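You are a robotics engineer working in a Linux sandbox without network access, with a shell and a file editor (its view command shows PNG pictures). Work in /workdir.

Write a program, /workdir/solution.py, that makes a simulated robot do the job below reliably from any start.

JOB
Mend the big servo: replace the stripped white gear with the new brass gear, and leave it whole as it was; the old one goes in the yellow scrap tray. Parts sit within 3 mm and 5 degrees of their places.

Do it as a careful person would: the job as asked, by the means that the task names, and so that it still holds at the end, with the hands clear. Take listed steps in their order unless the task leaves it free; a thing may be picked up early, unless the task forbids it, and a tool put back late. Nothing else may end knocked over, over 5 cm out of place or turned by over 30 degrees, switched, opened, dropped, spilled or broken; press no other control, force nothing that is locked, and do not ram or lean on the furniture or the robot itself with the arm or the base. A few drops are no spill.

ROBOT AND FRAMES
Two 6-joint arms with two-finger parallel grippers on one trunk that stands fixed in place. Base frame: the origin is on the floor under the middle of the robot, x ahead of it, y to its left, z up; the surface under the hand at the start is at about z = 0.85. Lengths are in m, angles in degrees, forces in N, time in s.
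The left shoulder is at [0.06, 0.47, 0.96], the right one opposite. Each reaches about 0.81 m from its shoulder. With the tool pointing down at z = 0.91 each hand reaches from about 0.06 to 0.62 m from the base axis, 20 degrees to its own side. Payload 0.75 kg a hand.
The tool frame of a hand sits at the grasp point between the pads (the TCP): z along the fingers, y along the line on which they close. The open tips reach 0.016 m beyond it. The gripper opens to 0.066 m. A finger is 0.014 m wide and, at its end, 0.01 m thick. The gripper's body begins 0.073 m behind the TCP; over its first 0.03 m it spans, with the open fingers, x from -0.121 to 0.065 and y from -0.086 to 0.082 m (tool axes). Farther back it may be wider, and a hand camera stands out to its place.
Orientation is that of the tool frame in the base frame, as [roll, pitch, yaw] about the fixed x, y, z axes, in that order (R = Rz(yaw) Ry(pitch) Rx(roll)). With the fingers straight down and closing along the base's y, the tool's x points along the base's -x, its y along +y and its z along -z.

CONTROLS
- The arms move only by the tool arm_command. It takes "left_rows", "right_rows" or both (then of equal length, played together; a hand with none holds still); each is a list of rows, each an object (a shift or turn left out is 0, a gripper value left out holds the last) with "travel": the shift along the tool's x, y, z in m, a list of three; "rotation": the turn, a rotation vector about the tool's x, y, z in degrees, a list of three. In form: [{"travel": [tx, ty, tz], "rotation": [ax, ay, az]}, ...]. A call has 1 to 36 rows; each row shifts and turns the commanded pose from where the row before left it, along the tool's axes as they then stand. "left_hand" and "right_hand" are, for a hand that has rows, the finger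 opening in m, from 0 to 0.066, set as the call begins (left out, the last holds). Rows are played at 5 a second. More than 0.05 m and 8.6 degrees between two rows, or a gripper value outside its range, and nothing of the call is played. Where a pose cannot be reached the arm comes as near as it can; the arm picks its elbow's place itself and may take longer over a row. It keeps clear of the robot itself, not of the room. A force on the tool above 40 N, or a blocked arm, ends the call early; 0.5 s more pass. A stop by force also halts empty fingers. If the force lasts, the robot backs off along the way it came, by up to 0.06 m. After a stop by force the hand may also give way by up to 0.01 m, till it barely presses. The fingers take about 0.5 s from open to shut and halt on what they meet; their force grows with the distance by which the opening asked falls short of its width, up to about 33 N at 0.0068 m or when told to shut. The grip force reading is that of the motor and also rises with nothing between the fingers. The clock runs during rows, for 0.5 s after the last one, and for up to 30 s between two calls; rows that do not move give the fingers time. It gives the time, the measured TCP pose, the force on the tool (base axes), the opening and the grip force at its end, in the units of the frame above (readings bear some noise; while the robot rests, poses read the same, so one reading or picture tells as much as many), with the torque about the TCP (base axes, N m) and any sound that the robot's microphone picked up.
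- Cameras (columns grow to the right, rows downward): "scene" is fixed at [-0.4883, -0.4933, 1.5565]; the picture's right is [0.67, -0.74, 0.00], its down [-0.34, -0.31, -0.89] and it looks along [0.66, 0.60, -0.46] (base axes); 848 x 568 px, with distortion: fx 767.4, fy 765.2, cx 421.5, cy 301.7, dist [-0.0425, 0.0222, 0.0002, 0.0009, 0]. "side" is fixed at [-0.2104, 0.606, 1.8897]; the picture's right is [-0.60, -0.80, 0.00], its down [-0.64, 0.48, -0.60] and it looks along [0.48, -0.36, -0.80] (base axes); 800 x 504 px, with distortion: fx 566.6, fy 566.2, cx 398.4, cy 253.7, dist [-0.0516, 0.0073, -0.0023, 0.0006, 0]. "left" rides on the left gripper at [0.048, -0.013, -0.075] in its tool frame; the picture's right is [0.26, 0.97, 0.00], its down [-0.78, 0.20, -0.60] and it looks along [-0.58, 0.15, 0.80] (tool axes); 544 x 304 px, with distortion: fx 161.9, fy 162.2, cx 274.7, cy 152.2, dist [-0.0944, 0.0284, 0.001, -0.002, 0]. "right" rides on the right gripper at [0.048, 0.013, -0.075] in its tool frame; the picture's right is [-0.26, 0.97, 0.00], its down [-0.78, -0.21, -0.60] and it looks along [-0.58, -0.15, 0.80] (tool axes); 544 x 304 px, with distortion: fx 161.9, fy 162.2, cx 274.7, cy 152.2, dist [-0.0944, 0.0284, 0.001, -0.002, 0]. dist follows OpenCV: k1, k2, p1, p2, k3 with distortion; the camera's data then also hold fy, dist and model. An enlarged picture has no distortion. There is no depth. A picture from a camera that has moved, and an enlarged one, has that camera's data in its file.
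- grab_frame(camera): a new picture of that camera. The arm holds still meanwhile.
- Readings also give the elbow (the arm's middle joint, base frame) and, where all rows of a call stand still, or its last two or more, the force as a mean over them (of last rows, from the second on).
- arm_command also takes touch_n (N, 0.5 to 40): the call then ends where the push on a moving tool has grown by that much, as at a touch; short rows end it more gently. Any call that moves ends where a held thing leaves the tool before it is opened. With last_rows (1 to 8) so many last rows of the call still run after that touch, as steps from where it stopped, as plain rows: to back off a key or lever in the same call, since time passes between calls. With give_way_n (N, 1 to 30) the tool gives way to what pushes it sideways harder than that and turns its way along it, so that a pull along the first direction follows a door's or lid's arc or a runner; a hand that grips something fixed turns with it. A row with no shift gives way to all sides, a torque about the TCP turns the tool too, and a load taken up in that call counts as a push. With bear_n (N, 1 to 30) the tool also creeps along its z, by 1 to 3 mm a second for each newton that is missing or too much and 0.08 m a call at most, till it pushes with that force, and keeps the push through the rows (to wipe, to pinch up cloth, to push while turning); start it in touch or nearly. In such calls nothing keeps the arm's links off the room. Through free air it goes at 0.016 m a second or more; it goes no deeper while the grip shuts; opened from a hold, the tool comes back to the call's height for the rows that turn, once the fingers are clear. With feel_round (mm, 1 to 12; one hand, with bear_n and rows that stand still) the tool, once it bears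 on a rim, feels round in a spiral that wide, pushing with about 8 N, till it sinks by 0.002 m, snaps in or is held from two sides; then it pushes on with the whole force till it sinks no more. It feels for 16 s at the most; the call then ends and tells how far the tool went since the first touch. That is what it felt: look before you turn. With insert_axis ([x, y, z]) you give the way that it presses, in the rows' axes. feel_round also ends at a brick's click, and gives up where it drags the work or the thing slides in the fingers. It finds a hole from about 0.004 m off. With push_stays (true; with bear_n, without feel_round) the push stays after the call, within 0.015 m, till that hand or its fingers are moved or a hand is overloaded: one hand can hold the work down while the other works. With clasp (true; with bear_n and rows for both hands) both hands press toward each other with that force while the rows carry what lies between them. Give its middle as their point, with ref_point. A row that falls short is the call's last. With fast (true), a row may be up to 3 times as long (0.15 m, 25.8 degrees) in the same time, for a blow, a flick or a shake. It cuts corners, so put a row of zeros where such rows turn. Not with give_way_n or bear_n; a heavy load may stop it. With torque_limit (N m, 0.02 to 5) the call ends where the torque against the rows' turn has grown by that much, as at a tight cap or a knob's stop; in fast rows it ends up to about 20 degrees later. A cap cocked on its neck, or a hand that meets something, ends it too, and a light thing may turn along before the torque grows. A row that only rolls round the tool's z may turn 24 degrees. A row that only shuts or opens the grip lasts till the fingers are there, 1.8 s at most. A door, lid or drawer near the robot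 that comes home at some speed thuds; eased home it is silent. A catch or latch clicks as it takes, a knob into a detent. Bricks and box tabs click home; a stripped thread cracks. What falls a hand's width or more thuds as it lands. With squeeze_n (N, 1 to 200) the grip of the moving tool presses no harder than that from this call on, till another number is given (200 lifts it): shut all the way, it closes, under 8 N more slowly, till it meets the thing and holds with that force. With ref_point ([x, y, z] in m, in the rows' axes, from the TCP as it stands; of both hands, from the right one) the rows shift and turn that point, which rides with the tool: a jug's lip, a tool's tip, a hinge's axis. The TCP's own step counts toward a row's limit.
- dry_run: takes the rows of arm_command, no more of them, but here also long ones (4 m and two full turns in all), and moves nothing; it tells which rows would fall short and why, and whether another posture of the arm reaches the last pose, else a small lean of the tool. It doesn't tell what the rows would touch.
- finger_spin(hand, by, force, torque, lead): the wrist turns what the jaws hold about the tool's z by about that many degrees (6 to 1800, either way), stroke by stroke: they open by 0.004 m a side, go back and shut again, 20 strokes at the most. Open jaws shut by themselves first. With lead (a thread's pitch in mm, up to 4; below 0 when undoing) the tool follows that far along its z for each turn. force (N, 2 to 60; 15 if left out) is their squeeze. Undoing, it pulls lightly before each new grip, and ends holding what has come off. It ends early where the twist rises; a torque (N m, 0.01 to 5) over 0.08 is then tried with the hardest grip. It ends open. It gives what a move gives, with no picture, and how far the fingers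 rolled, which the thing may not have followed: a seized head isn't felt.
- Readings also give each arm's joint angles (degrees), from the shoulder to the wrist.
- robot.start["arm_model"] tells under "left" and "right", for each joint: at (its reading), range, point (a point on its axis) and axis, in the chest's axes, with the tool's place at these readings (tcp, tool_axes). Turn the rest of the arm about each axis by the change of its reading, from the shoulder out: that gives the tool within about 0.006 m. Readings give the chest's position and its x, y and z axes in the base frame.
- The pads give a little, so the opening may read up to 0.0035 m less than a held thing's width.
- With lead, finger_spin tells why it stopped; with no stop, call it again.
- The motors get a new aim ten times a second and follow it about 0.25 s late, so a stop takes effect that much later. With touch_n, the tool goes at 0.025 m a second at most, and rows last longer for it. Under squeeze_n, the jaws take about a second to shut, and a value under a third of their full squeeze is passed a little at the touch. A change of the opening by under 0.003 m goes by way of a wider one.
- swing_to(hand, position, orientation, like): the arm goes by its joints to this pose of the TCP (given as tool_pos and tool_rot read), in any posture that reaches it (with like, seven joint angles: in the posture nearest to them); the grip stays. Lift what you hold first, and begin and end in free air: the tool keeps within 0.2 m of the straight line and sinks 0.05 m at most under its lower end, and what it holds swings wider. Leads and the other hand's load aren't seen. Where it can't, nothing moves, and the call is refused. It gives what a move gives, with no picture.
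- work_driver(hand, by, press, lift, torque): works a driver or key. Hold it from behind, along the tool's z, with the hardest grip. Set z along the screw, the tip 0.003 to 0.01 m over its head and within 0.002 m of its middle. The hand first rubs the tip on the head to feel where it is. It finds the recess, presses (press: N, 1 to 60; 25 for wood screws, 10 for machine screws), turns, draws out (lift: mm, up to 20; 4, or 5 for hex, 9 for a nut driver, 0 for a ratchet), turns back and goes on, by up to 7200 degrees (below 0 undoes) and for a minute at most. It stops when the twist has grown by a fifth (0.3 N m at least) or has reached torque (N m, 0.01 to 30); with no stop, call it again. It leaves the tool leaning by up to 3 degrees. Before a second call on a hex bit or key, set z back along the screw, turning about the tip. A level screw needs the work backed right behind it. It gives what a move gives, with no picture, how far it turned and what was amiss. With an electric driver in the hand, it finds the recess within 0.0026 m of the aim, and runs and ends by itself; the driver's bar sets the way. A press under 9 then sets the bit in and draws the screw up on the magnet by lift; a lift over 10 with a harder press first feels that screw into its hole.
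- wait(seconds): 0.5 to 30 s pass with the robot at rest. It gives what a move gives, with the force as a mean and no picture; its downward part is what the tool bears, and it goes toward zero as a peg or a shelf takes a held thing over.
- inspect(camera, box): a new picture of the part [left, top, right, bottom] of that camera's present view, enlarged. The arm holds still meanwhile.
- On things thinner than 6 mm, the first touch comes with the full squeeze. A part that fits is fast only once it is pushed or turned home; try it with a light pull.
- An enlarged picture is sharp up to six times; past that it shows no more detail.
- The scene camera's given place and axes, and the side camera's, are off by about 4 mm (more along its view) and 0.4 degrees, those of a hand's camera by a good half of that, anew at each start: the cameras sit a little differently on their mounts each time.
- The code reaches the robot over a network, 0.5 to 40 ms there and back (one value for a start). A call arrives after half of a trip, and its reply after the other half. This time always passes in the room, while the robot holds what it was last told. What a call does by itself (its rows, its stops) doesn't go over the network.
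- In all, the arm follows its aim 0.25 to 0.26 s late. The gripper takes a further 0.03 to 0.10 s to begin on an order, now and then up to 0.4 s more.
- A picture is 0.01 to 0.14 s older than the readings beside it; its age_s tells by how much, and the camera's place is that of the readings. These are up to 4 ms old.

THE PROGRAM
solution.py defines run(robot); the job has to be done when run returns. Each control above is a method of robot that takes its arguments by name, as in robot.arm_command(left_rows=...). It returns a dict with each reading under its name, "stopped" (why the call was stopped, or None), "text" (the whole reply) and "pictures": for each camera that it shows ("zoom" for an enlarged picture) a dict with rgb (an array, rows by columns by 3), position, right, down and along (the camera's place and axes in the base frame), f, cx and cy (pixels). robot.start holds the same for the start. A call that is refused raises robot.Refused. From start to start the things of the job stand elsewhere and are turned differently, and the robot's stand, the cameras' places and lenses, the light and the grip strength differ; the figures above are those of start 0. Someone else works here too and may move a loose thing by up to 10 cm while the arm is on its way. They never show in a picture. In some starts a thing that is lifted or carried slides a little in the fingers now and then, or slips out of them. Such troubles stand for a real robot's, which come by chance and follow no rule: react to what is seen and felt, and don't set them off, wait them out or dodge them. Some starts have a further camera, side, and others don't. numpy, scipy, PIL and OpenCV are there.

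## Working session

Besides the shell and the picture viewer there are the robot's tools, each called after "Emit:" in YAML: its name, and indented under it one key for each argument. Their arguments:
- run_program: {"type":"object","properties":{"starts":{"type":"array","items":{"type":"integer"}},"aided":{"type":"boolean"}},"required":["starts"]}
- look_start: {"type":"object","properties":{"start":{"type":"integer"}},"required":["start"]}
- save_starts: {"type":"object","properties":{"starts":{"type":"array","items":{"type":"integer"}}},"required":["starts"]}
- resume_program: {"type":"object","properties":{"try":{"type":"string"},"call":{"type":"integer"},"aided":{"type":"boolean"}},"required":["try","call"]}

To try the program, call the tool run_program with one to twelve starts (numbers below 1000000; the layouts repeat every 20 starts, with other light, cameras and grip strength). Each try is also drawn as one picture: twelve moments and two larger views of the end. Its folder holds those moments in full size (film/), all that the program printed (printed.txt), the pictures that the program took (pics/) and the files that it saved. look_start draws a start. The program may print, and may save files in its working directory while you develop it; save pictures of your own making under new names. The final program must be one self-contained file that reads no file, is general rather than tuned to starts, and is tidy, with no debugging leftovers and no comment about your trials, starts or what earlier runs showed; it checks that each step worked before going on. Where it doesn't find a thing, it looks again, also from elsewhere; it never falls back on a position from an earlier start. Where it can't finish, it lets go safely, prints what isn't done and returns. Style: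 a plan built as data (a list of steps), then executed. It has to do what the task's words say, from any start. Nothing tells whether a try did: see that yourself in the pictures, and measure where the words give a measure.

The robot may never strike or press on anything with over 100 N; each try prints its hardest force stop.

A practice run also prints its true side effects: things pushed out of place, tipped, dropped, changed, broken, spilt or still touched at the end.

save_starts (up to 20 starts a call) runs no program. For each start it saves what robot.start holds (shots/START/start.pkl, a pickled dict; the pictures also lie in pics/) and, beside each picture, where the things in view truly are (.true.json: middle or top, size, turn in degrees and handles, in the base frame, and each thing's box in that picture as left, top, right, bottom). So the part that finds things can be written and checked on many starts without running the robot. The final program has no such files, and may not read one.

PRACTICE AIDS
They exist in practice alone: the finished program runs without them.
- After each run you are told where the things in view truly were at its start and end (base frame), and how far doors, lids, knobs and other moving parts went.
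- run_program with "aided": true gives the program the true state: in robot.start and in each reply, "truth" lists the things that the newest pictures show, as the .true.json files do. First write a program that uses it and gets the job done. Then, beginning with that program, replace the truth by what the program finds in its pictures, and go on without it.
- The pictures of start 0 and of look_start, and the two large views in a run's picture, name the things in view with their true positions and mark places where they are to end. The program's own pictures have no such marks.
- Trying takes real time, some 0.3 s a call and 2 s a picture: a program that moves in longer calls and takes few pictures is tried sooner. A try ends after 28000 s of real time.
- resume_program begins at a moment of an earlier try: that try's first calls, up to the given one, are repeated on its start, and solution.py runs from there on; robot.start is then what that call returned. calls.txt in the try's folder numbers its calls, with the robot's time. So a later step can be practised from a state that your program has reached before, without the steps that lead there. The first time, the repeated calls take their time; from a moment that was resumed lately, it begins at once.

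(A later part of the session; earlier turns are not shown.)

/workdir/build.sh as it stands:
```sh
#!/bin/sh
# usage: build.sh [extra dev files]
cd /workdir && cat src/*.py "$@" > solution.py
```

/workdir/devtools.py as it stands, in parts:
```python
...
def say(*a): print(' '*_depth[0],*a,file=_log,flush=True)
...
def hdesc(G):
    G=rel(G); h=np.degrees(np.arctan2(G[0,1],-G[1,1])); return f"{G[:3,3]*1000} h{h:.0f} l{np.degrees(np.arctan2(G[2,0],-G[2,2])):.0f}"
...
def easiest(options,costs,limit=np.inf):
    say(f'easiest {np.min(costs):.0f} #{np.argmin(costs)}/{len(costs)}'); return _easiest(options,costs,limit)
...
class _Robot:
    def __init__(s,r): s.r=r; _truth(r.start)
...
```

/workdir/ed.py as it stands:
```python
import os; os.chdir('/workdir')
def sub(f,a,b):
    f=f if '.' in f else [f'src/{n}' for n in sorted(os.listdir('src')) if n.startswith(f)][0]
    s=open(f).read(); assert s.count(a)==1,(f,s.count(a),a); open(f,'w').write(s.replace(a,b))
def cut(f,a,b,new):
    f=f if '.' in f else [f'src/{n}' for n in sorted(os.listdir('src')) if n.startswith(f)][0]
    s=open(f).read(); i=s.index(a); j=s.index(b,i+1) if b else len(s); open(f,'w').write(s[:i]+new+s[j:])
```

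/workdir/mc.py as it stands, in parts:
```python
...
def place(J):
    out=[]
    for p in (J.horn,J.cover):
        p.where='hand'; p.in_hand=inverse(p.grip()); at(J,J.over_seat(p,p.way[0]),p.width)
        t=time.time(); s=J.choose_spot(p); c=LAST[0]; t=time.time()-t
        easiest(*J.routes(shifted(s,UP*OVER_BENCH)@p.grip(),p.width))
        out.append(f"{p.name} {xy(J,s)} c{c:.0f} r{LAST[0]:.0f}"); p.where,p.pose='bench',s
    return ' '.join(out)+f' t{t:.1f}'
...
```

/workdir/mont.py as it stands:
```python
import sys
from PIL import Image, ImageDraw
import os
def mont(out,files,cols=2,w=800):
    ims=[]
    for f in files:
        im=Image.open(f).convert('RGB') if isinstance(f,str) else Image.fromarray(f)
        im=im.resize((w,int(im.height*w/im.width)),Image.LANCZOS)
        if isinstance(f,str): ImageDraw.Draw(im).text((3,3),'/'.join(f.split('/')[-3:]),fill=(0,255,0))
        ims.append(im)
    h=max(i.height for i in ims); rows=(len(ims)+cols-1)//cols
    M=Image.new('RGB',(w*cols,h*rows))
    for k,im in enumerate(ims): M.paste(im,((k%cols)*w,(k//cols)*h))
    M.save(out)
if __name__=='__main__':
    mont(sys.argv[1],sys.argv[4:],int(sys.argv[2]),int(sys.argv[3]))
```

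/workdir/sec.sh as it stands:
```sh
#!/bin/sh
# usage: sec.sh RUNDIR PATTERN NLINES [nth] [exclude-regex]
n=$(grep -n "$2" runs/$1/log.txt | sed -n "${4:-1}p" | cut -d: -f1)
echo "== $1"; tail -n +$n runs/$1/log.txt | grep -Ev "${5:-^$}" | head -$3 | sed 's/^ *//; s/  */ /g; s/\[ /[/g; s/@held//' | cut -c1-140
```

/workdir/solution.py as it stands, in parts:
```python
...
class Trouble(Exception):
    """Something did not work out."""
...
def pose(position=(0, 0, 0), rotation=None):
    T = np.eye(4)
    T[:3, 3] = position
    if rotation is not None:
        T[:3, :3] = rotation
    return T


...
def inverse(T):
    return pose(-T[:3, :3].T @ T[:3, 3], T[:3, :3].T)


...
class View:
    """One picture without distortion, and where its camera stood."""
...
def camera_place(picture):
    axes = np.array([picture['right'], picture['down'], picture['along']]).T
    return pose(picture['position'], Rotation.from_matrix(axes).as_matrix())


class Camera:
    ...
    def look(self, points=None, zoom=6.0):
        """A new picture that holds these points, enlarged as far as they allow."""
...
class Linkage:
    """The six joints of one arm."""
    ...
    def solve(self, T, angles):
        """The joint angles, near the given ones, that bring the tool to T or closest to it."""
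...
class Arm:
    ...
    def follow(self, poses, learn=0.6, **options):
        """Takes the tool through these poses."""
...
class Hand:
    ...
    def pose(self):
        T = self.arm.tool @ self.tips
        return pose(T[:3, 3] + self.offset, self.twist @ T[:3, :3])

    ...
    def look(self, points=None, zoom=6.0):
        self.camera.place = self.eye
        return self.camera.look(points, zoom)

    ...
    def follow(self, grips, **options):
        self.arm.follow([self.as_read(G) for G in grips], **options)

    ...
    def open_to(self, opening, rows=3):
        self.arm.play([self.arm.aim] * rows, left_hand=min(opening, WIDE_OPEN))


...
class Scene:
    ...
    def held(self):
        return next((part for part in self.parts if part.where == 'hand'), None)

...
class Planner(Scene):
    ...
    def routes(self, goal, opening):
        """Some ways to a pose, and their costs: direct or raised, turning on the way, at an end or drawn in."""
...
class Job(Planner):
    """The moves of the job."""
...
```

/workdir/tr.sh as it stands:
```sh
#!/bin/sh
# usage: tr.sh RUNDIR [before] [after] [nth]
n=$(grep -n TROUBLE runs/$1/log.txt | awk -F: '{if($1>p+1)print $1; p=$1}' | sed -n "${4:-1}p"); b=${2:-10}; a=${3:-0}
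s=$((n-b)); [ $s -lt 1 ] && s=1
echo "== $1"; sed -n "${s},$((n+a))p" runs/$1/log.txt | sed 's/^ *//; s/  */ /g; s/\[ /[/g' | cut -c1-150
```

```bash
cd /workdir && ./tr.sh runs/028_start103 14 40 1 | cut -c1-200; cat vis.py
```

```text
== runs/028_start103
import pickle,glob,json,sys,os
for f in sorted(glob.glob('/workdir/src/*.py')): exec(open(f).read())
from mont import mont
np.set_printoptions(precision=2,suppress=True,linewidth=200,sign=' ',floatmode='fixed')
def desc(T): return f"{T[:3,3]*1000} {np.degrees(to_rotvec(T[:3,:3]))}"
def truth(n):
    T={}
    for f in glob.glob(f'/workdir/shots/{n%20}/pics/*.true.json'): T.update({t['name']:t for t in json.load(open(f))['things']})
    return T
def fits(run):
    out=[]
    with open(sorted(glob.glob(f'/workdir/runs/{run}/fits.pkl'))[-1],'rb') as f:
        while True:
            try: d=pickle.load(f)
            except EOFError: return {d['n']:d for d in out}
            if 'png' in d: d['rgb']=out[-1]['rgb'] if d['png'] is None else cv2.imdecode(d['png'],1)
            d['view']=View(dict(rgb=d['rgb'],f=d['f'],cx=d['centre'][0],cy=d['centre'][1]),d['place']); out.append(d)
def unpack(d):
    known={s.name:s.seen_where for s in MOUNT+WORKS+fingers(.05)}
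    return [Shape(*s,known.get(s[0])) for s in d['shapes']],[(Shape(*s),U) for s,U in d['others']]
def draw(view,shapes,T,others=(),k=2,im=None,label=''):
    if im is None: im=cv2.resize(view.rgb.astype(np.uint8),None,fx=k,fy=k,interpolation=cv2.INTER_CUBIC)
    P=lambda p:tuple(np.round(((p+.5)*k-.5)*16).astype(int))
    for s in shapes:
        if s.tone: continue
        h=cv2.convexHull(np.clip(view.project(np.concatenate(s.placed(T))),-3000,3000).astype(np.float32))[:,0]
        if s.name!='case':
            for a,b in zip(h,np.roll(h,-1,0)): cv2.line(im,P(a),P(b),(255,0,255),1,cv2.LINE_AA,4)
    for o in outlines([view],shapes,T,others):
        o.search(2)
        for p,f,t in zip(o.pixels,o.found,o.trust):
            cv2.circle(im,P(p),20,(0,255,0) if t>.2 and length(p-f)<1.2 else (255,255,0),-1,cv2.LINE_AA,4)
    cv2.putText(im,label,(8,30),0,1,(0,255,255),2)
    return im
def show(run,ns,cols=3,w=600):
    F=fits(run); ims=[]
    for n in ns:
        d=F[n]; sh,ot=unpack(d); ims.append(draw(d['view'],sh,d['T'],ot,label=f"{n} {d['tag']} {d['support']:.2f}"))
    mont('/workdir/v/a.png',ims,cols,w)
def bundle(items,build,P,free,iters=(5,3,2,2),verbose=True):
    """items: dict(view,T,key,block); build(P,key)->shapes. joint fit of poses and dims"""
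    for reach in iters:
        A=np.zeros((len(free),len(free)));b=np.zeros(len(free));tot=[];cache={}
        for it in items:
            if it['key'] not in cache: cache[it['key']]=build(P,it['key']),[build({**P,k:P[k]+.02},it['key']) for k in free]
            sh,alts=cache[it['key']]; bl=it.get('block',())
            it['fit']=F=fit([it['view']],sh,it['T'],bl,reaches=(reach,),turn_sd=it.get('turn_sd',(5,5,5)),shift_sd=it.get('shift_sd',.01),prior=it.get('prior')); it['T']=T=F.T; v=it['view']
            Js=[];gs=[];ws=[]
            for o in outlines([v],sh,T,bl):
                o.search(reach); i=[s is o.shape for s in sh].index(True)
                V=np.concatenate(o.shape.pieces); px=v.project(apply(T,o.points))
                cols=[];segs=[];off=0
                for pc in o.shape.pieces:
                    h=cv2.convexHull(v.project(apply(T,pc)).astype(np.float32),returnPoints=False)[:,0]+off; off+=len(pc)
                    segs.append(np.stack([h,np.roll(h,-1)],1))
                segs=np.concatenate(segs); a=V[segs[:,0]];d=V[segs[:,1]]-a
                t=np.clip(np.einsum('psk,sk->ps',o.points[:,None]-a,d)/((d*d).sum(1)+1e-18),0,1)
                j=np.argmin(np.linalg.norm(o.points[:,None]-a-t[...,None]*d,axis=-1),1); t=t[np.arange(len(j)),j][:,None]
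                for al in alts:
                    D=np.concatenate(al[i].pieces)-V; dp=D[segs[j,0]]*(1-t)+D[segs[j,1]]*t
                    cols.append(((v.project(apply(T,o.points+dp))-px)*o.normals).sum(1)/.02)
                for e in np.eye(6)*1e-5:
                    T2=pose(T[:3,3]+e[:3],from_rotvec(e[3:])@T[:3,:3]); cols.append(((v.project(apply(T2,o.points))-px)*o.normals).sum(1)/1e-5)
                g=((o.found-px)*o.normals).sum(1); Js.append(np.array(cols).T); gs.append(g); ws.append(o.trust*o.shape.weight/(1+(g/(reach*.4))**2)**2)
            if not Js: continue
            J=np.concatenate(Js);g=np.concatenate(gs);w=np.concatenate(ws); n=len(free)
            H=J.T@(J*w[:,None]); r=J.T@(w*g); K=np.r_[[1/it.get('shift_sd',.03)**2]*3,1/np.radians(it.get('turn_sd',(5,5,5)))**2]; Hpp=H[n:,n:]+np.diag(K)
            if it.get('prior') is not None: U=it['prior']; r[n:]-=K*np.r_[T[:3,3]-U[:3,3],to_rotvec(T[:3,:3]@U[:3,:3].T)]
            A+=H[:n,:n]-H[:n,n:]@np.linalg.solve(Hpp,H[n:,:n]); b+=r[:n]-H[:n,n:]@np.linalg.solve(Hpp,r[n:]); tot.append((F.support,F.error))
        d=np.linalg.solve(A+np.eye(len(free))*.5,b)
        for k,x in zip(free,d): P[k]+=x
        if verbose: print(reach,np.mean(tot,0),{k:round(float(P[k]),2) for k in free})
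    return Pgrep: runs/runs/028_start103/log.txt: No such file or directory
sed: can't read runs/runs/028_start103/log.txt: No such file or directory
```

```bash
cd /workdir && ./sec.sh 028_start133 '> put_on brass' 140 1 '~ miss' | cut -c1-150; ./tr.sh 028_start103 14 25 1
```

```text
== 028_start133
> put_on brass gear t=187
> travel [-0.3 3.6 55.9] h91 l-30 t=187
easiest 11 #6/12
#67 servo 0.94 n219 h0 d [-1.3 1.4 -3.9] [1.9 1.8 -0.2] 
#68 brass 0.85 n203 h28 d [0.0 -0.0 -0.2] [0.2 0.0 0.0] at [-1.5 6.7 49.9] [-2.0 -1.6 0.6]
#69 brass 0.40 n99 h-25 d [0.5 1.2 0.3] [-1.2 2.8 1.3] at [-1.1 7.9 50.4] [-3.6 1.3 5.8]
#70 brass 0.84 n204 h28 d [0.0 -0.0 -0.2] [0.2 0.0 4.0] at [-1.5 6.7 49.9] [-2.0 -1.6 0.6]
 brass gear w25.5 grip [-0.8 -0.3 -0.2] [-0.2 -10.0 -0.6] off [-1.5 5.6 49.6] [-2.0 -1.6 0.6] F [16.2, -13.1, -0.7]
#71 servo 0.86 n225 h0 d [0.2 0.6 0.1] [0.0 -0.0 -0.0] 
#72 brass 0.90 n244 h28 d [0.0 -0.0 -0.0] [0.0 -0.0 -0.0] at [0.4 5.8 28.4] [0.2 -0.3 0.2]
#73 brass 0.91 n250 h28 d [0.0 -0.0 -0.0] [0.0 -0.0 -4.0] at [0.4 5.8 28.4] [0.2 -0.3 0.2]
#74 brass 0.42 n117 h-22 d [0.6 0.1 -0.1] [-1.1 2.9 -2.3] at [1.0 5.8 28.3] [-0.8 2.6 -6.2]
 brass gear w25.5 grip [-0.8 -0.3 -0.2] [-0.2 -10.0 -0.6] off [0.4 4.7 28.1] [0.2 -0.3 0.2] F [-14.3, 12.0, -2.9]
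#75 servo 0.80 n209 h0 d [-0.6 0.1 -0.4] [0.0 -0.0 -0.0] 
#76 brass 0.89 n245 h28 d [0.0 -0.0 0.0] [-0.0 -0.0 -0.0] at [-0.1 6.2 20.8] [0.1 0.3 -0.1]
#77 brass 0.88 n240 h28 d [0.0 0.0 0.0] [0.0 -0.0 -4.0] at [-0.1 6.2 20.8] [0.2 0.3 -0.1]
#78 brass 0.89 n248 h28 d [0.0 0.0 0.0] [-0.0 -0.0 4.0] at [-0.1 6.2 20.8] [0.2 0.3 -0.1]
 brass gear w25.5 grip [-0.8 -0.3 -0.2] [-0.2 -10.0 -0.6] off [-0.1 5.1 20.5] [0.2 0.3 -0.1] F [-1.3, 0.0, -7.4]
> engage brass gear [0.0 0.0 0.0] t=204
#79 servo 0.85 n214 h0 d [0.2 -0.1 0.2] [0.0 0.0 -0.0] 
#80 brass 0.92 n253 h28 d [0.0 -0.0 -0.0] [0.0 -0.0 -0.0] at [-0.1 1.3 21.8] [-0.0 0.2 0.1]
#81 brass 0.77 n216 h28 d [0.0 -0.1 -0.1] [-0.1 -0.1 -3.9] at [-0.1 1.2 21.7] [-0.1 0.1 0.2]
#82 brass 0.91 n252 h28 d [0.0 0.0 0.0] [0.0 -0.0 4.0] at [-0.1 1.3 21.8] [-0.0 0.2 0.1]
 brass gear w25.5 grip [-0.8 -0.3 -0.2] [-0.2 -10.0 -0.6] off [-0.1 0.2 21.5] [-0.0 0.2 0.1] F [-10.7, 6.3, -0.9]
#83 servo 0.87 n217 h0 d [-0.0 -0.0 -0.0] [0.0 0.0 -0.0] 
#84 brass 0.92 n251 h28 d [-0.0 0.0 0.0] [-0.0 0.0 -0.0] at [0.2 0.6 20.6] [-0.3 0.0 -0.4]
#85 brass 0.91 n249 h28 d [0.0 -0.0 -0.0] [-0.0 0.0 -4.0] at [0.2 0.6 20.6] [-0.3 -0.0 -0.4]
#86 brass 0.92 n252 h28 d [-0.0 0.0 0.0] [-0.0 0.0 4.0] at [0.2 0.6 20.6] [-0.3 0.0 -0.4]
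 brass gear w25.5 grip [-0.8 -0.3 -0.2] [-0.2 -10.0 -0.7] off [0.2 -0.5 20.3] [-0.3 0.0 -0.4] F [3.0, -2.0, 5.0]
#87 servo 0.85 n214 h0 d [-0.2 -0.0 0.1] [0.0 0.0 -0.0] 
#88 brass 0.89 n245 h28 d [-0.0 -0.0 -0.0] [-0.0 0.0 -0.0] at [0.2 1.1 17.5] [0.1 -0.1 0.0]
#89 brass 0.89 n248 h28 d [-0.0 0.0 0.0] [-0.0 0.0 -4.0] at [0.2 1.1 17.5] [0.1 -0.1 0.0]
#90 brass 0.43 n109 h-18 d [0.1 0.9 0.5] [-0.2 2.4 -0.9] at [0.4 2.0 18.0] [0.0 2.3 -4.8]
 brass gear w25.5 grip [-0.8 -0.3 -0.2] [-0.2 -10.0 -0.7] off [0.2 -0.0 17.2] [0.1 -0.1 0.0] F [2.6, -1.9, 5.3]
#91 servo 0.83 n209 h0 d [0.2 0.3 0.2] [0.0 0.0 -0.0] 
#92 brass 0.91 n250 h28 d [0.0 -0.0 -0.0] [0.0 0.0 -0.0] at [-0.0 1.1 15.6] [0.2 -0.0 0.1]
#93 brass 0.89 n246 h28 d [0.0 -0.0 -0.0] [0.0 0.0 -4.0] at [-0.0 1.1 15.6] [0.2 -0.0 0.1]
#94 brass 0.90 n251 h28 d [-0.0 -0.0 -0.0] [0.0 0.0 4.0] at [-0.0 1.2 15.6] [0.3 -0.0 0.1]
 brass gear w25.5 grip [-0.8 -0.3 -0.2] [-0.3 -10.0 -0.7] off [-0.0 0.0 15.3] [0.2 -0.0 0.1] F [-0.4, 0.3, 5.8]
#95 servo 0.81 n199 h0 d [-0.2 0.0 -0.1] [0.0 -0.0 -0.0] 
#96 brass 0.91 n251 h28 d [-0.0 0.0 0.0] [-0.0 0.0 -0.1] at [0.4 0.9 13.3] [0.0 -0.1 -0.2]
#97 brass 0.44 n130 h-9 d [-0.7 2.4 1.3] [0.8 -1.4 -1.0] at [-0.5 3.2 14.7] [0.9 -1.5 2.9]
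#98 brass 0.90 n250 h28 d [-0.0 0.0 0.0] [-0.0 0.0 4.0] at [0.4 0.9 13.3] [0.0 -0.1 -0.2]
 brass gear w25.5 grip [-0.8 -0.3 -0.2] [-0.3 -9.9 -0.7] off [0.4 -0.2 13.0] [0.0 -0.1 -0.2] F [2.0, -3.3, 5.2]
> press_home brass gear t=224
#99 servo 0.68 n168 h0 d [0.0 -0.5 -0.9] [-0.0 -0.0 -0.0] 
#100 brass 0.82 n206 h12 d [0.0 -0.3 -0.2] [-0.2 -0.1 0.1] at [-0.0 0.9 1.0] [-0.4 -0.3 0.1]
#101 brass 0.81 n203 h14 d [0.0 -0.3 -0.2] [-0.3 -0.2 -3.8] at [-0.0 0.9 1.0] [-0.4 -0.3 0.1]
#102 brass 0.47 n119 h-14 d [0.0 1.0 0.5] [-0.8 2.7 -1.3] at [0.0 2.2 1.7] [-0.8 2.6 -5.4]
 brass gear w25.5 grip [-0.6 -0.3 -0.5] [-0.1 -9.7 -0.6] off [-0.0 -0.2 0.7] [-0.4 -0.3 0.1] F [0.4, -0.5, 9.0]
> let_go brass gear askew t=232
TRUE new brass gear [0.0 1.0 8.0] yaw -6.0 tilt 0
#103 servo 0.95 n240 h0 d [0.5 0.2 0.3] [-0.0 -0.2 -0.0] 
#104 brass 0.93 n294 h14 d [-0.3 -0.8 -5.2] [-0.2 -0.6 0.5] at [-0.3 0.0 -4.2] [-0.6 -0.9 0.6]
#105 brass 0.92 n288 h14 d [-0.3 -0.8 -5.2] [-0.2 -0.6 -3.5] at [-0.3 0.0 -4.2] [-0.6 -0.8 0.6]
#106 brass 0.92 n288 h14 d [-0.2 -0.8 -5.2] [-0.1 -0.6 4.5] at [-0.3 0.0 -4.2] [-0.6 -0.8 0.6]
TROUBLE the brass gear does not sit right
> take brass gear t=243
> choose_grip brass gear t=243
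easiest 89 #155/300
= [-0.0 -0.9 7.1] [122.0 122.0 -10.7]
> travel [-0.4 -0.8 47.9] h91 l-11 0.0415 t=243
easiest 5 #0/24
#107 servo 0.92 n302 h0 d [5.9 -0.5 6.1] [-0.6 -1.7 1.3] 
#108 brass 0.84 n251 h13 d [0.9 0.6 4.0] [0.1 0.9 -0.2] at [0.6 0.7 -0.2] [-0.4 0.1 0.4]
#109 brass 0.84 n252 h13 d [1.0 0.6 4.0] [0.2 0.9 -4.2] at [0.6 0.7 -0.2] [-0.4 0.1 0.4]
#110 brass 0.85 n253 h13 d [0.9 0.7 4.0] [0.1 1.0 3.8] at [0.6 0.7 -0.2] [-0.5 0.1 0.4]
> choose_grip brass gear t=246
easiest 16 #155/300
= [-0.0 -0.9 7.1] [122.0 122.0 -10.7]
#111 brass 0.84 n284 h14 d [-0.3 1.0 0.7] [0.1 0.0 -0.4] at [0.3 1.7 0.6] [-0.4 0.1 0.0]
#112 brass 0.85 n284 h14 d [-0.2 1.0 0.7] [0.1 0.0 -4.4] at [0.3 1.7 0.6] [-0.4 0.1 0.0]
#113 brass 0.84 n283 h14 d [-0.3 0.9 0.7] [0.1 0.0 3.6] at [0.3 1.7 0.6] [-0.4 0.1 0.0]
#114 brass 0.84 n300 h14 d [-0.2 -0.2 0.0] [0.0 -0.0 -0.3] at [0.1 1.5 0.6] [-0.4 0.1 -0.3]
#115 brass 0.84 n295 h14 d [-0.3 -0.2 0.0] [-0.0 -0.0 -4.3] at [0.1 1.4 0.6] [-0.4 0.1 -0.3]
#116 brass 0.84 n297 h14 d [-0.2 -0.3 0.0] [0.0 0.0 3.7] at [0.1 1.4 0.6] [-0.4 0.1 -0.3]
#117 brass 0.82 n230 h17 d [0.3 0.2 0.2] [0.1 0.1 0.7] at [0.4 1.7 0.7] [-0.3 0.2 0.4]
#118 brass 0.81 n233 h17 d [0.3 0.2 0.2] [0.1 0.1 -3.3] at [0.4 1.7 0.7] [-0.2 0.2 0.4]
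#119 brass 0.45 n135 h-11 d [0.8 0.2 -0.1] [3.3 -6.6 0.0] at [0.9 1.5 0.5] [2.7 -6.6 -4.3]
 brass gear w25.5 grip [0.9 -0.3 1.5] [0.2 9.6 0.3] off [0.4 0.6 0.4] [-0.2 0.2 0.4] F [11.2, -11.8, 11.8]
> lift brass gear t=256
#120 brass 0.41 n145 h-23 d [-0.5 0.7 0.7] [-1.3 6.7 -1.2] at [0.7 7.2 48.9] [-1.3 6.9 -0.5]
#121 brass 0.95 n329 h31 d [-0.0 -0.2 -0.2] [-0.1 0.1 2.2] at [1.1 6.4 48.0] [-0.1 0.3 6.9]
#122 brass 0.95 n324 h31 d [0.0 -0.1 -0.2] [-0.1 0.1 -1.8] at [1.1 6.4 48.0] [-0.1 0.3 -5.1]
 brass gear w25.4 grip [1.0 -0.5 1.3] [1.7 9.7 6.3] off [1.1 5.3 47.7] [-0.1 0.3 6.9] F [-0.5, 1.7, -8.5]
> put_on brass gear t=268
> travel [-0.5 4.8 54.1] h83 l-10 t=268
easiest 2 #0/6
#123 servo 0.97 n287 h0 d [0.0 -0.4 -0.4] [0.0 0.3 0.1] 
#124 brass 0.93 n316 h31 d [-0.0 -0.1 -0.0] [-0.2 -0.0 -0.0] at [-0.1 6.4 52.7] [-0.8 -0.5 0.0]
#125 brass 0.34 n114 h-14 d [1.5 1.9 0.9] [4.9 -3.6 0.8] at [1.3 8.5 53.6] [4.4 -3.9 4.9]
#126 brass 0.91 n306 h31 d [-0.0 -0.1 -0.1] [-0.2 0.0 3.9] at [-0.1 6.4 52.7] [-0.8 -0.5 -0.0]
 brass gear w25.4 grip [1.0 -0.4 1.2] [1.8 9.9 6.3] off [-0.1 5.3 52.4] [-0.8 -0.5 0.0] F [-13.1, 12.3, -6.6]
#127 servo 0.98 n256 h0 d [0.1 0.7 0.5] [0.0 -0.0 -0.1] 
#128 brass 0.93 n315 h31 d [-0.0 0.0 0.0] [0.0 0.0 -0.0] at [-0.3 5.7 28.8] [-0.1 -0.3 0.2]
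#129 brass 0.93 n318 h31 d [-0.0 0.1 0.1] [0.1 -0.0 -4.0] at [-0.3 5.7 28.8] [-0.0 -0.3 0.2]
#130 brass 0.59 n198 h31 d [-0.6 -0.2 0.2] [-1.0 1.7 2.5] at [-0.9 5.6 29.0] [-1.1 1.4 -1.3]
 brass gear w25.4 grip [1.0 -0.4 1.3] [1.7 9.8 6.2] off [-0.3 4.6 28.5] [-0.0 -0.3 0.2] F [-7.0, 6.1, 0.8]
#131 servo 0.97 n256 h0 d [-0.1 0.1 -0.1] [0.0 -0.0 -0.1] 
#132 brass 0.92 n318 h31 d [0.0 0.0 0.0] [0.0 -0.0 -0.0] at [0.3 5.5 25.2] [0.1 -0.1 0.2]
#133 brass 0.94 n317 h31 d [0.0 0.0 0.0] [0.0 -0.0 -4.0] at [0.3 5.5 25.1] [0.1 -0.1 0.2]
#134 brass 0.92 n311 h31 d [-0.0 -0.0 -0.0] [-0.0 0.0 3.9] at [0.3 5.5 25.1] [0.0 -0.0 0.1]
 brass gear w25.4 grip [1.0 -0.4 1.3] [1.7 9.7 6.2] off [0.3 4.4 24.8] [0.1 -0.1 0.2] F [2.1, -3.8, 6.8]
> engage brass gear [0.0 0.0 0.0] t=278
#135 servo 0.98 n261 h0 d [-0.2 -0.3 -0.0] [0.0 -0.0 -0.0] 
#136 brass 0.94 n312 h31 d [-0.1 0.5 -0.0] [-0.1 0.1 -2.3] at [-0.3 1.5 20.3] [-0.1 0.2 -2.0]
#137 brass 0.36 n125 h-27 d [0.2 0.8 0.3] [0.9 -6.5 0.9] at [-0.1 1.9 20.7] [1.2 -6.4 5.2]
#138 brass 0.93 n314 h31 d [-0.1 0.4 -0.1] [-0.1 0.1 1.7] at [-0.3 1.5 20.3] [-0.1 0.2 -2.0]
 brass gear w24.8 grip [0.5 -0.3 1.4] [1.0 9.8 4.0] off [-0.3 0.4 20.0] [-0.1 0.2 -2.0] F [17.6, -15.5, 2.6]
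#139 servo 0.98 n263 h0 d [-0.1 0.1 0.2] [0.0 -0.0 -0.0] 
#140 brass 0.93 n315 h31 d [0.0 0.0 0.0] [0.0 -0.1 -0.1] at [0.1 1.1 20.0] [-0.0 -0.2 -0.1]
#141 brass 0.31 n105 h-11 d [2.3 1.0 0.5] [2.2 -6.5 2.1] at [2.3 2.1 20.5] [2.4 -6.6 6.1]
#142 brass 0.92 n313 h31 d [0.0 0.0 0.0] [0.0 -0.1 3.9] at [0.1 1.1 20.0] [0.0 -0.2 -0.1]
 brass gear w24.8 grip [0.5 -0.3 1.5] [1.1 9.8 3.9] off [0.1 -0.0 19.7] [-0.0 -0.2 -0.1] F [16.2, -15.6, 3.3]
#143 servo 0.96 n252 h0 d [0.3 0.1 0.1] [-0.0 -0.0 -0.0] 
#144 brass 0.94 n313 h31 d [-0.0 -0.0 -0.0] [-0.0 0.1 -0.1] at [-0.7 1.3 18.7] [-0.1 0.1 0.2]
#145 brass 0.94 n314 h31 d [-0.0 -0.0 -0.0] [-0.0 0.1 -4.1] at [-0.7 1.3 18.7] [-0.1 0.1 0.2]
#146 brass 0.96 n319 h31 d [-0.0 -0.0 -0.0] [-0.1 0.1 3.9] at [-0.7 1.3 18.7] [-0.1 0.1 0.2]
 brass gear w24.8 grip [0.5 -0.3 1.4] [1.0 9.9 3.9] off [-0.7 0.2 18.4] [-0.1 0.1 0.2] F [2.3, -2.8, 2.3]
#147 servo 0.97 n253 h0 d [0.1 0.2 0.2] [0.0 -0.0 -0.0] 
#148 brass 0.94 n313 h31 d [0.0 0.0 0.0] [0.0 -0.0 -0.0] at [-0.5 1.6 18.1] [0.1 0.0 0.1]
#149 brass 0.95 n315 h31 d [0.0 0.0 0.0] [0.0 -0.0 -4.0] at [-0.5 1.6 18.1] [0.1 0.0 0.1]
#150 brass 0.93 n312 h31 d [0.0 0.0 0.0] [0.0 -0.0 4.0] at [-0.5 1.6 18.1] [0.1 0.0 0.1]
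 brass gear w24.8 grip [0.5 -0.3 1.4] [1.0 9.8 3.9] off [-0.5 0.5 17.8] [0.1 0.0 0.1] F [-2.9, 3.1, 2.2]
#151 servo 0.97 n254 h0 d [-0.2 0.0 -0.3] [0.0 -0.0 -0.0] 
#152 brass 0.95 n319 h31 d [-0.0 0.0 0.0] [0.0 0.0 -0.0] at [-0.3 1.5 18.0] [0.1 0.0 0.1]
#153 brass 0.94 n312 h31 d [-0.0 0.0 0.0] [0.0 0.0 -4.0] at [-0.3 1.5 18.0] [0.1 0.0 0.1]
#154 brass 0.95 n325 h31 d [-0.0 0.0 0.0] [0.0 0.0 4.0] at [-0.3 1.5 18.1] [0.1 0.1 0.1]
 brass gear w24.8 grip [0.5 -0.3 1.5] [1.0 9.8 3.8] off [-0.3 0.4 17.8] [0.1 0.1 0.1] F [-6.6, 4.8, 1.7]
#155 servo 0.97 n256 h0 d [-0.0 -0.1 -0.0] [-0.0 -0.0 -0.0] 
#156 brass 0.94 n321 h31 d [0.0 -0.0 -0.0] [-0.0 -0.0 -0.0] at [-0.1 1.3 17.7] [-0.0 0.1 0.1]
#157 brass 0.94 n322 h31 d [0.0 -0.0 -0.0] [-0.0 -0.0 -4.0] at [-0.1 1.3 17.7] [-0.0 0.1 0.1]
#158 brass 0.96 n323 h31 d [0.0 0.0 0.0] [0.0 -0.0 4.0] at [-0.1 1.3 17.7] [0.0 0.1 0.1]
 brass gear w24.8 grip [0.5 -0.3 1.5] [1.0 9.8 3.8] off [-0.1 0.2 17.4] [0.0 0.1 0.1] F [-0.2, -0.6, 4.2]
#159 servo 0.97 n259 h0 d [0.0 0.1 0.1] [-0.0 -0.0 -0.0] 
#160 brass 0.94 n321 h31 d [0.0 -0.0 -0.0] [-0.0 -0.0 -0.0] at [-0.0 1.2 16.9] [-0.0 0.1 0.1]
#161 brass 0.93 n312 h31 d [0.0 -0.0 -0.0] [-0.0 -0.0 -4.0] at [-0.0 1.2 16.9] [0.0 0.0 0.1]
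#162 brass 0.94 n317 h31 d [0.0 -0.0 -0.0] [-0.0 -0.0 4.0] at [-0.0 1.2 16.9] [-0.0 0.0 0.1]
 brass gear w24.8 grip [0.5 -0.3 1.5] [1.0 9.8 3.8] off [-0.0 0.1 16.6] [-0.0 0.1 0.1] F [-0.1, 1.2, 3.4]
#163 servo 0.96 n255 h0 d [0.0 -0.1 -0.0] [-0.0 -0.0 -0.0] 
== 028_start103
TRUE black gear cover [0.0 0.0 12.0] yaw -90.0 tilt 0
#133 servo 0.93 n113 h0 d [0.5 0.2 0.2] [0.1 0.0 -0.0] 
#134 cover 0.99 n468 h14 d [-0.7 -0.4 -0.8] [0.1 -0.1 0.5] at [-0.4 -0.4 0.5] [0.0 -0.7 0.4]
> shift horn servo t=333
> take horn t=333
> choose_grip horn t=333
easiest 6 #153/300
= [0.0 -0.9 7.1] [122.0 -122.0 10.7]
> travel [-75.3 8.0 2.1] h-180 l10 0.0465 t=333
easiest 20 #6/12
~ miss [2.3 -1.1 9.3] dz-48 sag [0.1 -0.0 -0.4 -0.3 0.2 0.3] w [1.0 1.0 1.0 1.0 -1.0 -1.0] F [3.0, -3.2, 7.1]
TRUE red servo horn [-65.0 38.0 -42.0] yaw -179.0 tilt 0
#135 servo 0.93 n333 h0 d [-3.0 0.3 -1.8] [0.3 -0.7 -0.5] 
#136 horn 0.09 n20 h-44 d [-3.7 6.5 7.0] [0.1 0.2 -4.2] at [-68.0 11.8 -43.0] [-0.0 0.4 -93.8]
TROUBLE the horn is not where it was last seen
> find horn t=340
> recognise horn t=340
#137 horn 1.00 n171 h60 d [-1.0 0.5 2.0] [-0.1 0.3 0.2] at [-65.7 38.2 -48.0] [0.2 0.3 -89.3]
#138 horn 1.00 n171 h60 d [-1.0 0.3 2.0] [-0.1 0.3 12.2] at [-65.7 38.2 -48.0] [0.2 0.3 -89.3]
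#139 horn 1.00 n171 h60 d [-0.8 0.7 2.0] [-0.1 0.3 -15.8] at [-65.7 38.2 -48.0] [0.2 0.3 -89.3]
#140 horn 0.65 n111 h-60 d [-0.9 -0.1 2.0] [-0.6 -0.9 4.1] at [-65.8 38.0 -47.9] [-1.2 0.0 -113.4]
#141 horn 1.00 n171 h60 d [-0.0 -0.0 0.0] [-0.0 0.0 0.0] at [-65.7 38.2 -48.0] [0.2 0.3 -89.3]
> take horn t=340
> choose_grip horn t=340
easiest 12 #143/300
= [-0.2 -0.8 7.1] [108.2 -133.6 9.5]
> travel [-66.5 38.3 2.1] h169 l10 0.0465 t=340
easiest 2 #0/24
~ miss [-1.1 -1.6 -5.6] dz-12 sag [-0.1 -0.6 -0.1 -0.1 0.1 0.0] w [-1.0 -1.0 1.0 -1.0 -1.0 -1.0] F [13.9, -18.6, -0.8]
#142 servo 0.87 n328 h0 d [-1.2 -0.3 1.3] [0.0 -0.2 -0.4] 
#143 horn 1.00 n226 h72 d [-0.1 -0.7 0.1] [-0.3 -0.1 -0.0] at [-66.4 38.3 -49.8] [-0.2 0.5 -89.3]
> choose_grip horn t=348
easiest 9 #143/300
= [-0.2 -0.8 7.1] [108.2 -133.6 9.5]
~ miss [0.9 -0.5 5.2] dz-23 sag [-0.1 -0.2 -0.1 -0.1 -0.0 0.1] w [-1.0 1.0 1.0 1.0 -1.0 -1.0] F [1.8, -3.6, 6.5]
~ miss [0.6 -0.2 1.5] dz-5 sag [-0.0 -0.1 -0.1 -0.2 0.1 0.1] w [-1.0 1.0 1.0 1.0 -1.0 -0.9] F [1.4, -2.4, 5.3]
#144 horn 0.99 n279 h71 d [-0.6 0.8 0.4] [0.2 -0.2 -0.2] at [-65.7 38.9 -49.6] [-0.2 0.2 -89.5]
~ miss [-0.0 -0.5 1.2] dz-16 sag [0.0 0.0 -0.1 -0.3 0.1 0.2] w [-0.0 1.0 1.0 -1.0 -1.0 -1.0] F [2.2, -3.7, 6.1]
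#145 horn 0.97 n306 h76 d [0.0 -0.0 0.1] [-0.1 -0.2 -0.2] at [-65.7 38.9 -49.9] [-0.4 0.1 -89.7]
#146 horn 0.98 n262 h68 d [0.0 -0.2 0.1] [-0.1 0.1 0.1] at [-65.9 38.8 -49.8] [-0.4 0.3 -89.6]
```

```bash
cd /workdir && ls runs/028_start133 runs/028_start133/pics | head -30; sed -n 1,12p runs/028_start133/calls.txt | cut -c1-200; grep -n "23[0-9]\.\|24[0-5]\." runs/028_start133/calls.txt | cut -c1-160 | head -20
```

```text
runs/028_start133:
bench.pkl
calls.txt
film
film.png
fits.pkl
log.txt
pics
printed.txt
solution.py

runs/028_start133/pics:
000_left.json
000_left.png
000_right.json
000_right.png
000_scene.json
000_scene.png
000_side.json
000_side.png
005_zoom.json
005_zoom.png
006_zoom.json
006_zoom.png
009_zoom.json
009_zoom.png
010_zoom.json
010_zoom.png
012_zoom.json
012_zoom.png
1 5.5 s arm_command
2 6.8 s arm_command
3 7.8 s arm_command
4 7.8 s inspect
5 8.0 s inspect
6 11.4 s arm_command
7 11.4 s inspect
8 16.6 s inspect
9 16.7 s inspect
10 18.8 s arm_command
11 18.8 s inspect
12 19.5 s inspect
160:160 230.6 s arm_command
161:161 231.5 s arm_command
162:162 231.6 s inspect
163:163 232.3 s inspect
164:164 235.1 s arm_command
165:165 236.4 s arm_command
166:166 237.9 s arm_command
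167:167 239.1 s arm_command
168:168 239.1 s inspect
169:169 239.8 s inspect
170:170 242.7 s arm_command
171:171 245.6 s arm_command
172:172 245.6 s inspect
```

```bash
cd /workdir && cat runs/028_start133/pics/169_zoom.json; echo; cat > /tmp/drift.py <<'E'
import json,glob,sys,re,numpy as np
for d in sorted(glob.glob(f'/workdir/runs/{sys.argv[1]}_*')):
    calls={int(l.split()[0]):l.split() for l in open(d+'/calls.txt')}
    P={int(f.split('/')[-1][:3]):json.load(open(f)) for f in glob.glob(d+'/pics/*_zoom.json')}
    out=[]
    for n in sorted(P):
        if n+1 in P:
            a,b=P[n],P[n+1]
            k=[k for k in a if 'pos' in k][0]
            dd=(np.array(b[k])-np.array(a[k]))*1000
            if 0.5<np.linalg.norm(dd)<100: out.append(f"{n}:{np.round(dd,1)}")
    print(d[-8:],len(P),' '.join(out))
E
python3 /tmp/drift.py 028; python3 /tmp/drift.py 027
```

```text
start102 117 9:[-0.5  0.5 -0.4] 18:[-0.3  0.2  1. ] 23:[-0.1  0.   0.6] 50:[-1.  -1.1  0.1] 88:[-0.2  0.2 -0.5] 124:[-0.2  0.1 -0.6] 137:[ 0.2  0.7 -2.8] 155:[-0.3  0.5  0.2] 254:[-0.9  0.4 -3.1]
start103 116 13:[-0.3  1.3 -0.7] 18:[ 0.1 -0.6  0.6] 91:[-0.7 -0.2 -3.3] 132:[-0.4 -0.7 -0.3] 144:[-0.2  1.1  1.9] 198:[ 0.1 -0.1  0.5] 227:[-0.5 -0.5 -0.1] 268:[-0.3  0.  -0.9] 272:[0.6 0.6 0.3]
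start109 116 45:[ 0.3 -1.5  0.6] 131:[0.3 0.6 0.2] 255:[ 0.6 -1.7  0.7]
start115 119 13:[ 0.3 -0.4 -0.1] 48:[ 0.   0.3 -1.3] 91:[ 0.2 -1.2  0.6] 217:[-0.3 -0.7  0.2] 268:[ 0.2 -0.5  0.3] 298:[ 0.5 -0.1  0.3]
start117 107 9:[-0.3  0.9 -0.2] 91:[-0.4  0.1 -1.3] 132:[ 0.   0.2 -0.6] 215:[ 0.  -0.1  0.7] 273:[-0.2 -0.4 -0.5]
start133 163 9:[-0.2  0.5  0. ] 50:[ 0.2 -1.1  0.1] 121:[-0.2 -0.1 -0.6] 133:[-0.1  1.3  4. ] 195:[1.6 0.5 4.3] 227:[-0.2  0.4 -2.1] 286:[0.  0.1 1. ] 373:[ 0.2 -0.3  0.6]
start103 152 13:[-0.3  1.3  0.1] 18:[ 0.  -0.7  0.9] 23:[-0.5 -0.1  0. ] 27:[-0.1 -0.2 -0.5] 53:[-0.2  0.3 -1.7] 92:[ 0.1  0.8 -3. ] 130:[-0.4  0.5 -2.2] 225:[-0.1  0.1 -0.5] 298:[-0.1 -1.1  0.3] 358:[ 0.2 -0.1  0.8] 366:[-0.6  0.1 -3.6] 409:[-0.6  0.3 -3.9]
start106 118 14:[-0.5 -0.4  0.2] 48:[-0.3  0.1 -2.2] 122:[-0.2  0.  -0.5] 135:[-0.3  1.3 -4.4] 233:[ 0.1 -0.1 -0.5] 242:[-0.1  0.   0.6] 245:[-0.2  0.1 -0.9] 285:[ 0.1  0.  -0.5] 291:[ 0.1 -0.2 -1.4]
start109 111 48:[0.1 0.8 0.7] 83:[-0.4  0.1 -0.7] 131:[0.4 0.1 0.3] 200:[-0.3  0.4  0.2] 266:[0.  0.3 1.1] 271:[0.1 0.6 0.7] 292:[ 0.   0.2 -0.8]
start110 119 8:[-0.1  0.5 -0.3] 17:[-0.5  0.   0.3] 133:[-0.4  0.  -0.7] 145:[ 0.5 -0.2  1.7]
start115 220 22:[-0.4  0.3  0.2] 49:[-0.2  0.4 -1.5] 86:[-0.2  0.4 -2.1] 121:[-0.2  0.3 -1.1] 134:[ 0.2  0.5 -0.9] 178:[ 0.2 -0.5  1.4] 226:[-0.1 -0.2 -0.6] 349:[0.2 0.4 0.8] 574:[0.5 0.2 0. ] 577:[-0.5  0.5  0.3] 590:[-0.4  1.3  0.8]
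start117 127 8:[-0.4  0.6 -0.3] 22:[-0.4  0.3  0.2] 48:[ 0.   0.6 -2.7] 124:[-0.1  0.2 -0.9] 140:[ 0.5 -0.4  0.4] 169:[ 0.4 -0.5  0.2] 175:[-0.3  0.2 -0.8] 245:[0.2 0.  0.5] 250:[-0.1  0.  -1.1]
start118 148 9:[-0.7  0.1 -0.5] 23:[-0.6  0.3  0.1] 51:[-0.5  0.2 -2. ] 126:[-0.1 -0.2 -0.5] 157:[ 0.8 -0.2  0.2] 201:[ 0.1 -0.3 -0.9] 231:[ 0.9 -0.1 -0.9] 241:[ 0.7 -0.3  0. ] 261:[-0.1  0.4  0.3] 265:[ 0.3  0.3 -0.3] 316:[0.1 0.  0.7] 320:[-0.4  0.4 -2. ] 364:[ 0.2  0.  -0.5]
start119 111 9:[-0.7  0.1 -0.7] 79:[-0.5  0.4 -2.7] 115:[-0.2 -0.1 -0.9] 198:[ 0.2 -0.2  1.3] 202:[-0.2  0.  -0.5] 253:[0.5 0.3 1.5]
start123 114 47:[-0.8 -0.1 -3.1] 86:[-0.5  0.2 -1. ] 130:[ 0.   0.  -0.9] 143:[-0.1  0.5 -0.1] 216:[0.  0.  0.6] 237:[ 0.2 -0.5 -0.4] 271:[ 0.1 -0.1  0.9] 275:[-0.4  0.3 -2.6]
start129 117 8:[-0.2  0.5  0. ] 138:[-0.1  0.3  0.5] 304:[ 0.1  0.  -0.5]
start133 163 8:[-0.3  0.4  0. ] 46:[ 0.3 -1.1 -0.3] 114:[-0.2  0.  -0.7] 126:[0.1 0.4 0.6] 146:[-0.5 -0.1  0.7] 169:[ 0.2  0.4 -0.6] 318:[ 0.4 -1.   0.5] 386:[-0.1  0.2 -1.3] 396:[0.3 0.  1. ]
start135 113 47:[-0.4  0.2 -1.7] 85:[-0.4  0.1 -2.5] 127:[-0.4 -0.2 -1.7] 203:[ 0.3 -0.5  0.4] 262:[ 0.3 -0.1  1.8] 267:[-0.3  0.1 -1.7]cat: runs/028_start133/pics/169_zoom.json: No such file or directory
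```

```bash
cd /workdir && cat runs/028_start133/pics/195_zoom.json; echo; cat runs/028_start133/pics/196_zoom.json; python3 - <<'E'
import pickle
s=pickle.load(open('/workdir/shots/0/start.pkl','rb'))
print(s.keys()); print({k:v for k,v in s['pictures']['left'].items() if k!='rgb'})
E
grep -rn "inspect" dev0.py t.py t_trial.py | head; grep -l "left_tool_pos" runs/0*/printed.txt | head
```

```text
{"position": [0.4371, 0.1568, 0.9888], "right": [0.9691, 0.2271, -0.0964], "down": [0.1926, -0.4521, 0.8709], "along": [0.1541, -0.8625, -0.4819], "f": 298.6, "cx": 173.3, "cy": 305.7, "age_s": 0.025}
{"position": [0.4387, 0.1573, 0.9931], "right": [0.9694, 0.225, -0.0982], "down": [0.1932, -0.4526, 0.8706], "along": [0.1515, -0.8629, -0.4822], "f": 869.8, "cx": 181.9, "cy": 464.2, "age_s": 0.031}dict_keys(['stopped', 'text', 't', 'left_tool_pos', 'left_tool_rot', 'left_wrist_force', 'left_torque', 'left_gripper_width', 'left_finger_force', 'left_joint angles', 'left_elbow', 'right_tool_pos', 'right_tool_rot', 'right_wrist_force', 'right_torque', 'right_gripper_width', 'right_finger_force', 'right_joint angles', 'right_elbow', 'chest position', 'chest axes', 'pictures', 'arm_model'])
{'position': array([0.2607, 0.2713, 1.1739]), 'right': array([-0.255 ,  0.9669,  0.0062]), 'down': array([0.7795, 0.2017, 0.5931]), 'along': array([ 0.5722,  0.156 , -0.8052]), 'f': 161.9, 'cx': 274.7, 'cy': 152.2, 'fy': 162.2, 'dist': array([-0.0944,  0.0284,  0.001 , -0.002 ,  0.    ]), 'model': 'radial', 'age_s': 0.035}
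dev0.py:40:        r=s.robot.inspect(camera=cam,box=[int(round(b)) for b in box]); z=r['pictures']['zoom']
runs/004_start1/printed.txt
runs/016_start13/printed.txt
```

```bash
cd /workdir && python3 - <<'E'
from ed import sub
sub('c_',"""    def __init__(self, picture, place=None):""","""    def __init__(self, picture):""")
sub('c_',"""        self.place = camera_place(picture) if place is None else place
""","""        self.place = camera_place(picture)
""")
sub('c_',"""        return View(reply['pictures']['zoom'], self.place)""","""        return View(reply['pictures']['zoom'])""")
sub('c_','''    """A camera that stands fixed in the room."""''','''    """One of the cameras."""''')
sub('e_',"""        self.camera.place = self.eye
        return self.camera.look(points, zoom)
""",'''        """A new picture. The arm may still be settling, so its pose is read anew from the camera's place."""
        self.camera.place = self.eye
        view = self.camera.look(points, zoom)
        self.arm.stands_at(view.place @ inverse(self.mount), self.arm.angles)
        view.place = self.eye
        return view
''')
sub('d_',"""        self.tool = pose(reply[self.side + '_tool_pos'], rotation)
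        self.opening = reply[self.side + '_gripper_width']
        read = np.radians(np.array(reply[self.side + '_joint angles'])[Linkage.JOINTS])
        self.angles = self.linkage.solve(self.tool, read)
        return reply
""","""        self.opening = reply[self.side + '_gripper_width']
        self.stands_at(pose(reply[self.side + '_tool_pos'], rotation),
                       np.radians(np.array(reply[self.side + '_joint angles'])[Linkage.JOINTS]))
        return reply

    def stands_at(self, tool, rough_angles):
        self.tool, self.angles = tool, self.linkage.solve(tool, rough_angles)
""")
E
sed -i "s/d\['view'\]=View(dict(rgb=d\['rgb'\],f=d\['f'\],cx=d\['centre'\]\[0\],cy=d\['centre'\]\[1\]),d\['place'\])/P=d['place']; d['view']=View(dict(rgb=d['rgb'],f=d['f'],cx=d['centre'][0],cy=d['centre'][1],position=P[:3,3],right=P[:3,0],down=P[:3,1],along=P[:3,2]))/" vis.py; grep -n "View(" *.py src/*.py | grep -v solution.py | cut -c1-140
cat > devdrop.py <<'E'


# dev only: lets go of carried parts at random moments, to practise the recovery
_travel=Job.travel; _rng=[None]; _dropped={}; _dest=[None]; P_DROP=0.55
_shift=Job.shift
def _sf(self,name,dest):
    _dest[0]=(name,dest); return _shift(self,name,dest)
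PLAN=[(t,_sf if s is _shift else s,a) for t,s,a in PLAN]
def _tr(self,goal,opening=None):
    if _rng[0] is None: _rng[0]=np.random.default_rng(int(self.robot.start['pictures']['scene']['rgb'].sum())%100000)
    if self.held and _dest[0] not in _dropped:
        _dropped[_dest[0]]=True
        if _rng[0].random()<P_DROP:
            hand=self.hand; route=easiest(*self.routes(goal,hand.arm.opening)); k=int(np.clip(_rng[0].uniform(-.25,1.15),0,1)*len(route))
            if k: hand.follow(route[:k])
            say('DROP',self.held.name,k,len(route),hdesc(hand.pose)); print('DROP',self.held.name,k,len(route))
            hand.open_to(hand.arm.opening+0.008,3); hand.open_to(0,4)
            raise Trouble('dev drop')
    return _travel(self,goal,opening)
Job.travel=_tr
E
./build.sh devtools.py devdrop.py; python3 mc.py 0 2>&1 | tail -3
```

```text
cs.py:13:    for k in (1,3): d=D['views'][k]; print(n,k,row(View(d,d['place']),truth(n)))
cs.py:16:    for cam in ('scene','side'): print(n,cam[:2],row(View(st['pictures'][cam]),truth(n)))
cv1.py:13:    D=pickle.load(open(f'runs/021_start{n}/survey.pkl','rb')); S=D['servo']; V=[View(d,d['place']) for d in D['views']]
fs.py:15:        v=View(p); P=patches(v,red(v.rgb),.94,.012,.06); d=[length((q-h)[:2])*1000 for q,_ in P]
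hv.py:4:    v=View(d['pic']); G=d['G']; k=1100/v.size[0]; im=cv2.resize(np.clip(255*(v.rgb/255)**.55,0,255).astype(np.uint8),None,fx=k,fy=k,
off.py:4:NOVIEW=View(dict(rgb=np.full((4,4,3),100,np.uint8),f=100.,cx=-1e7,cy=-1e7),np.eye(4))
vis.py:17:            P=d['place']; d['view']=View(dict(rgb=d['rgb'],f=d['f'],cx=d['centre'][0],cy=d['centre'][1],position=P[:3,3],right=P[:
src/c_vision.py:123:        return View(reply['pictures']['zoom'])
  File "/workdir/off.py", line 4, in <module>
    NOVIEW=View(dict(rgb=np.full((4,4,3),100,np.uint8),f=100.,cx=-1e7,cy=-1e7),np.eye(4))
TypeError: View.__init__() takes 2 positional arguments but 3 were given
```

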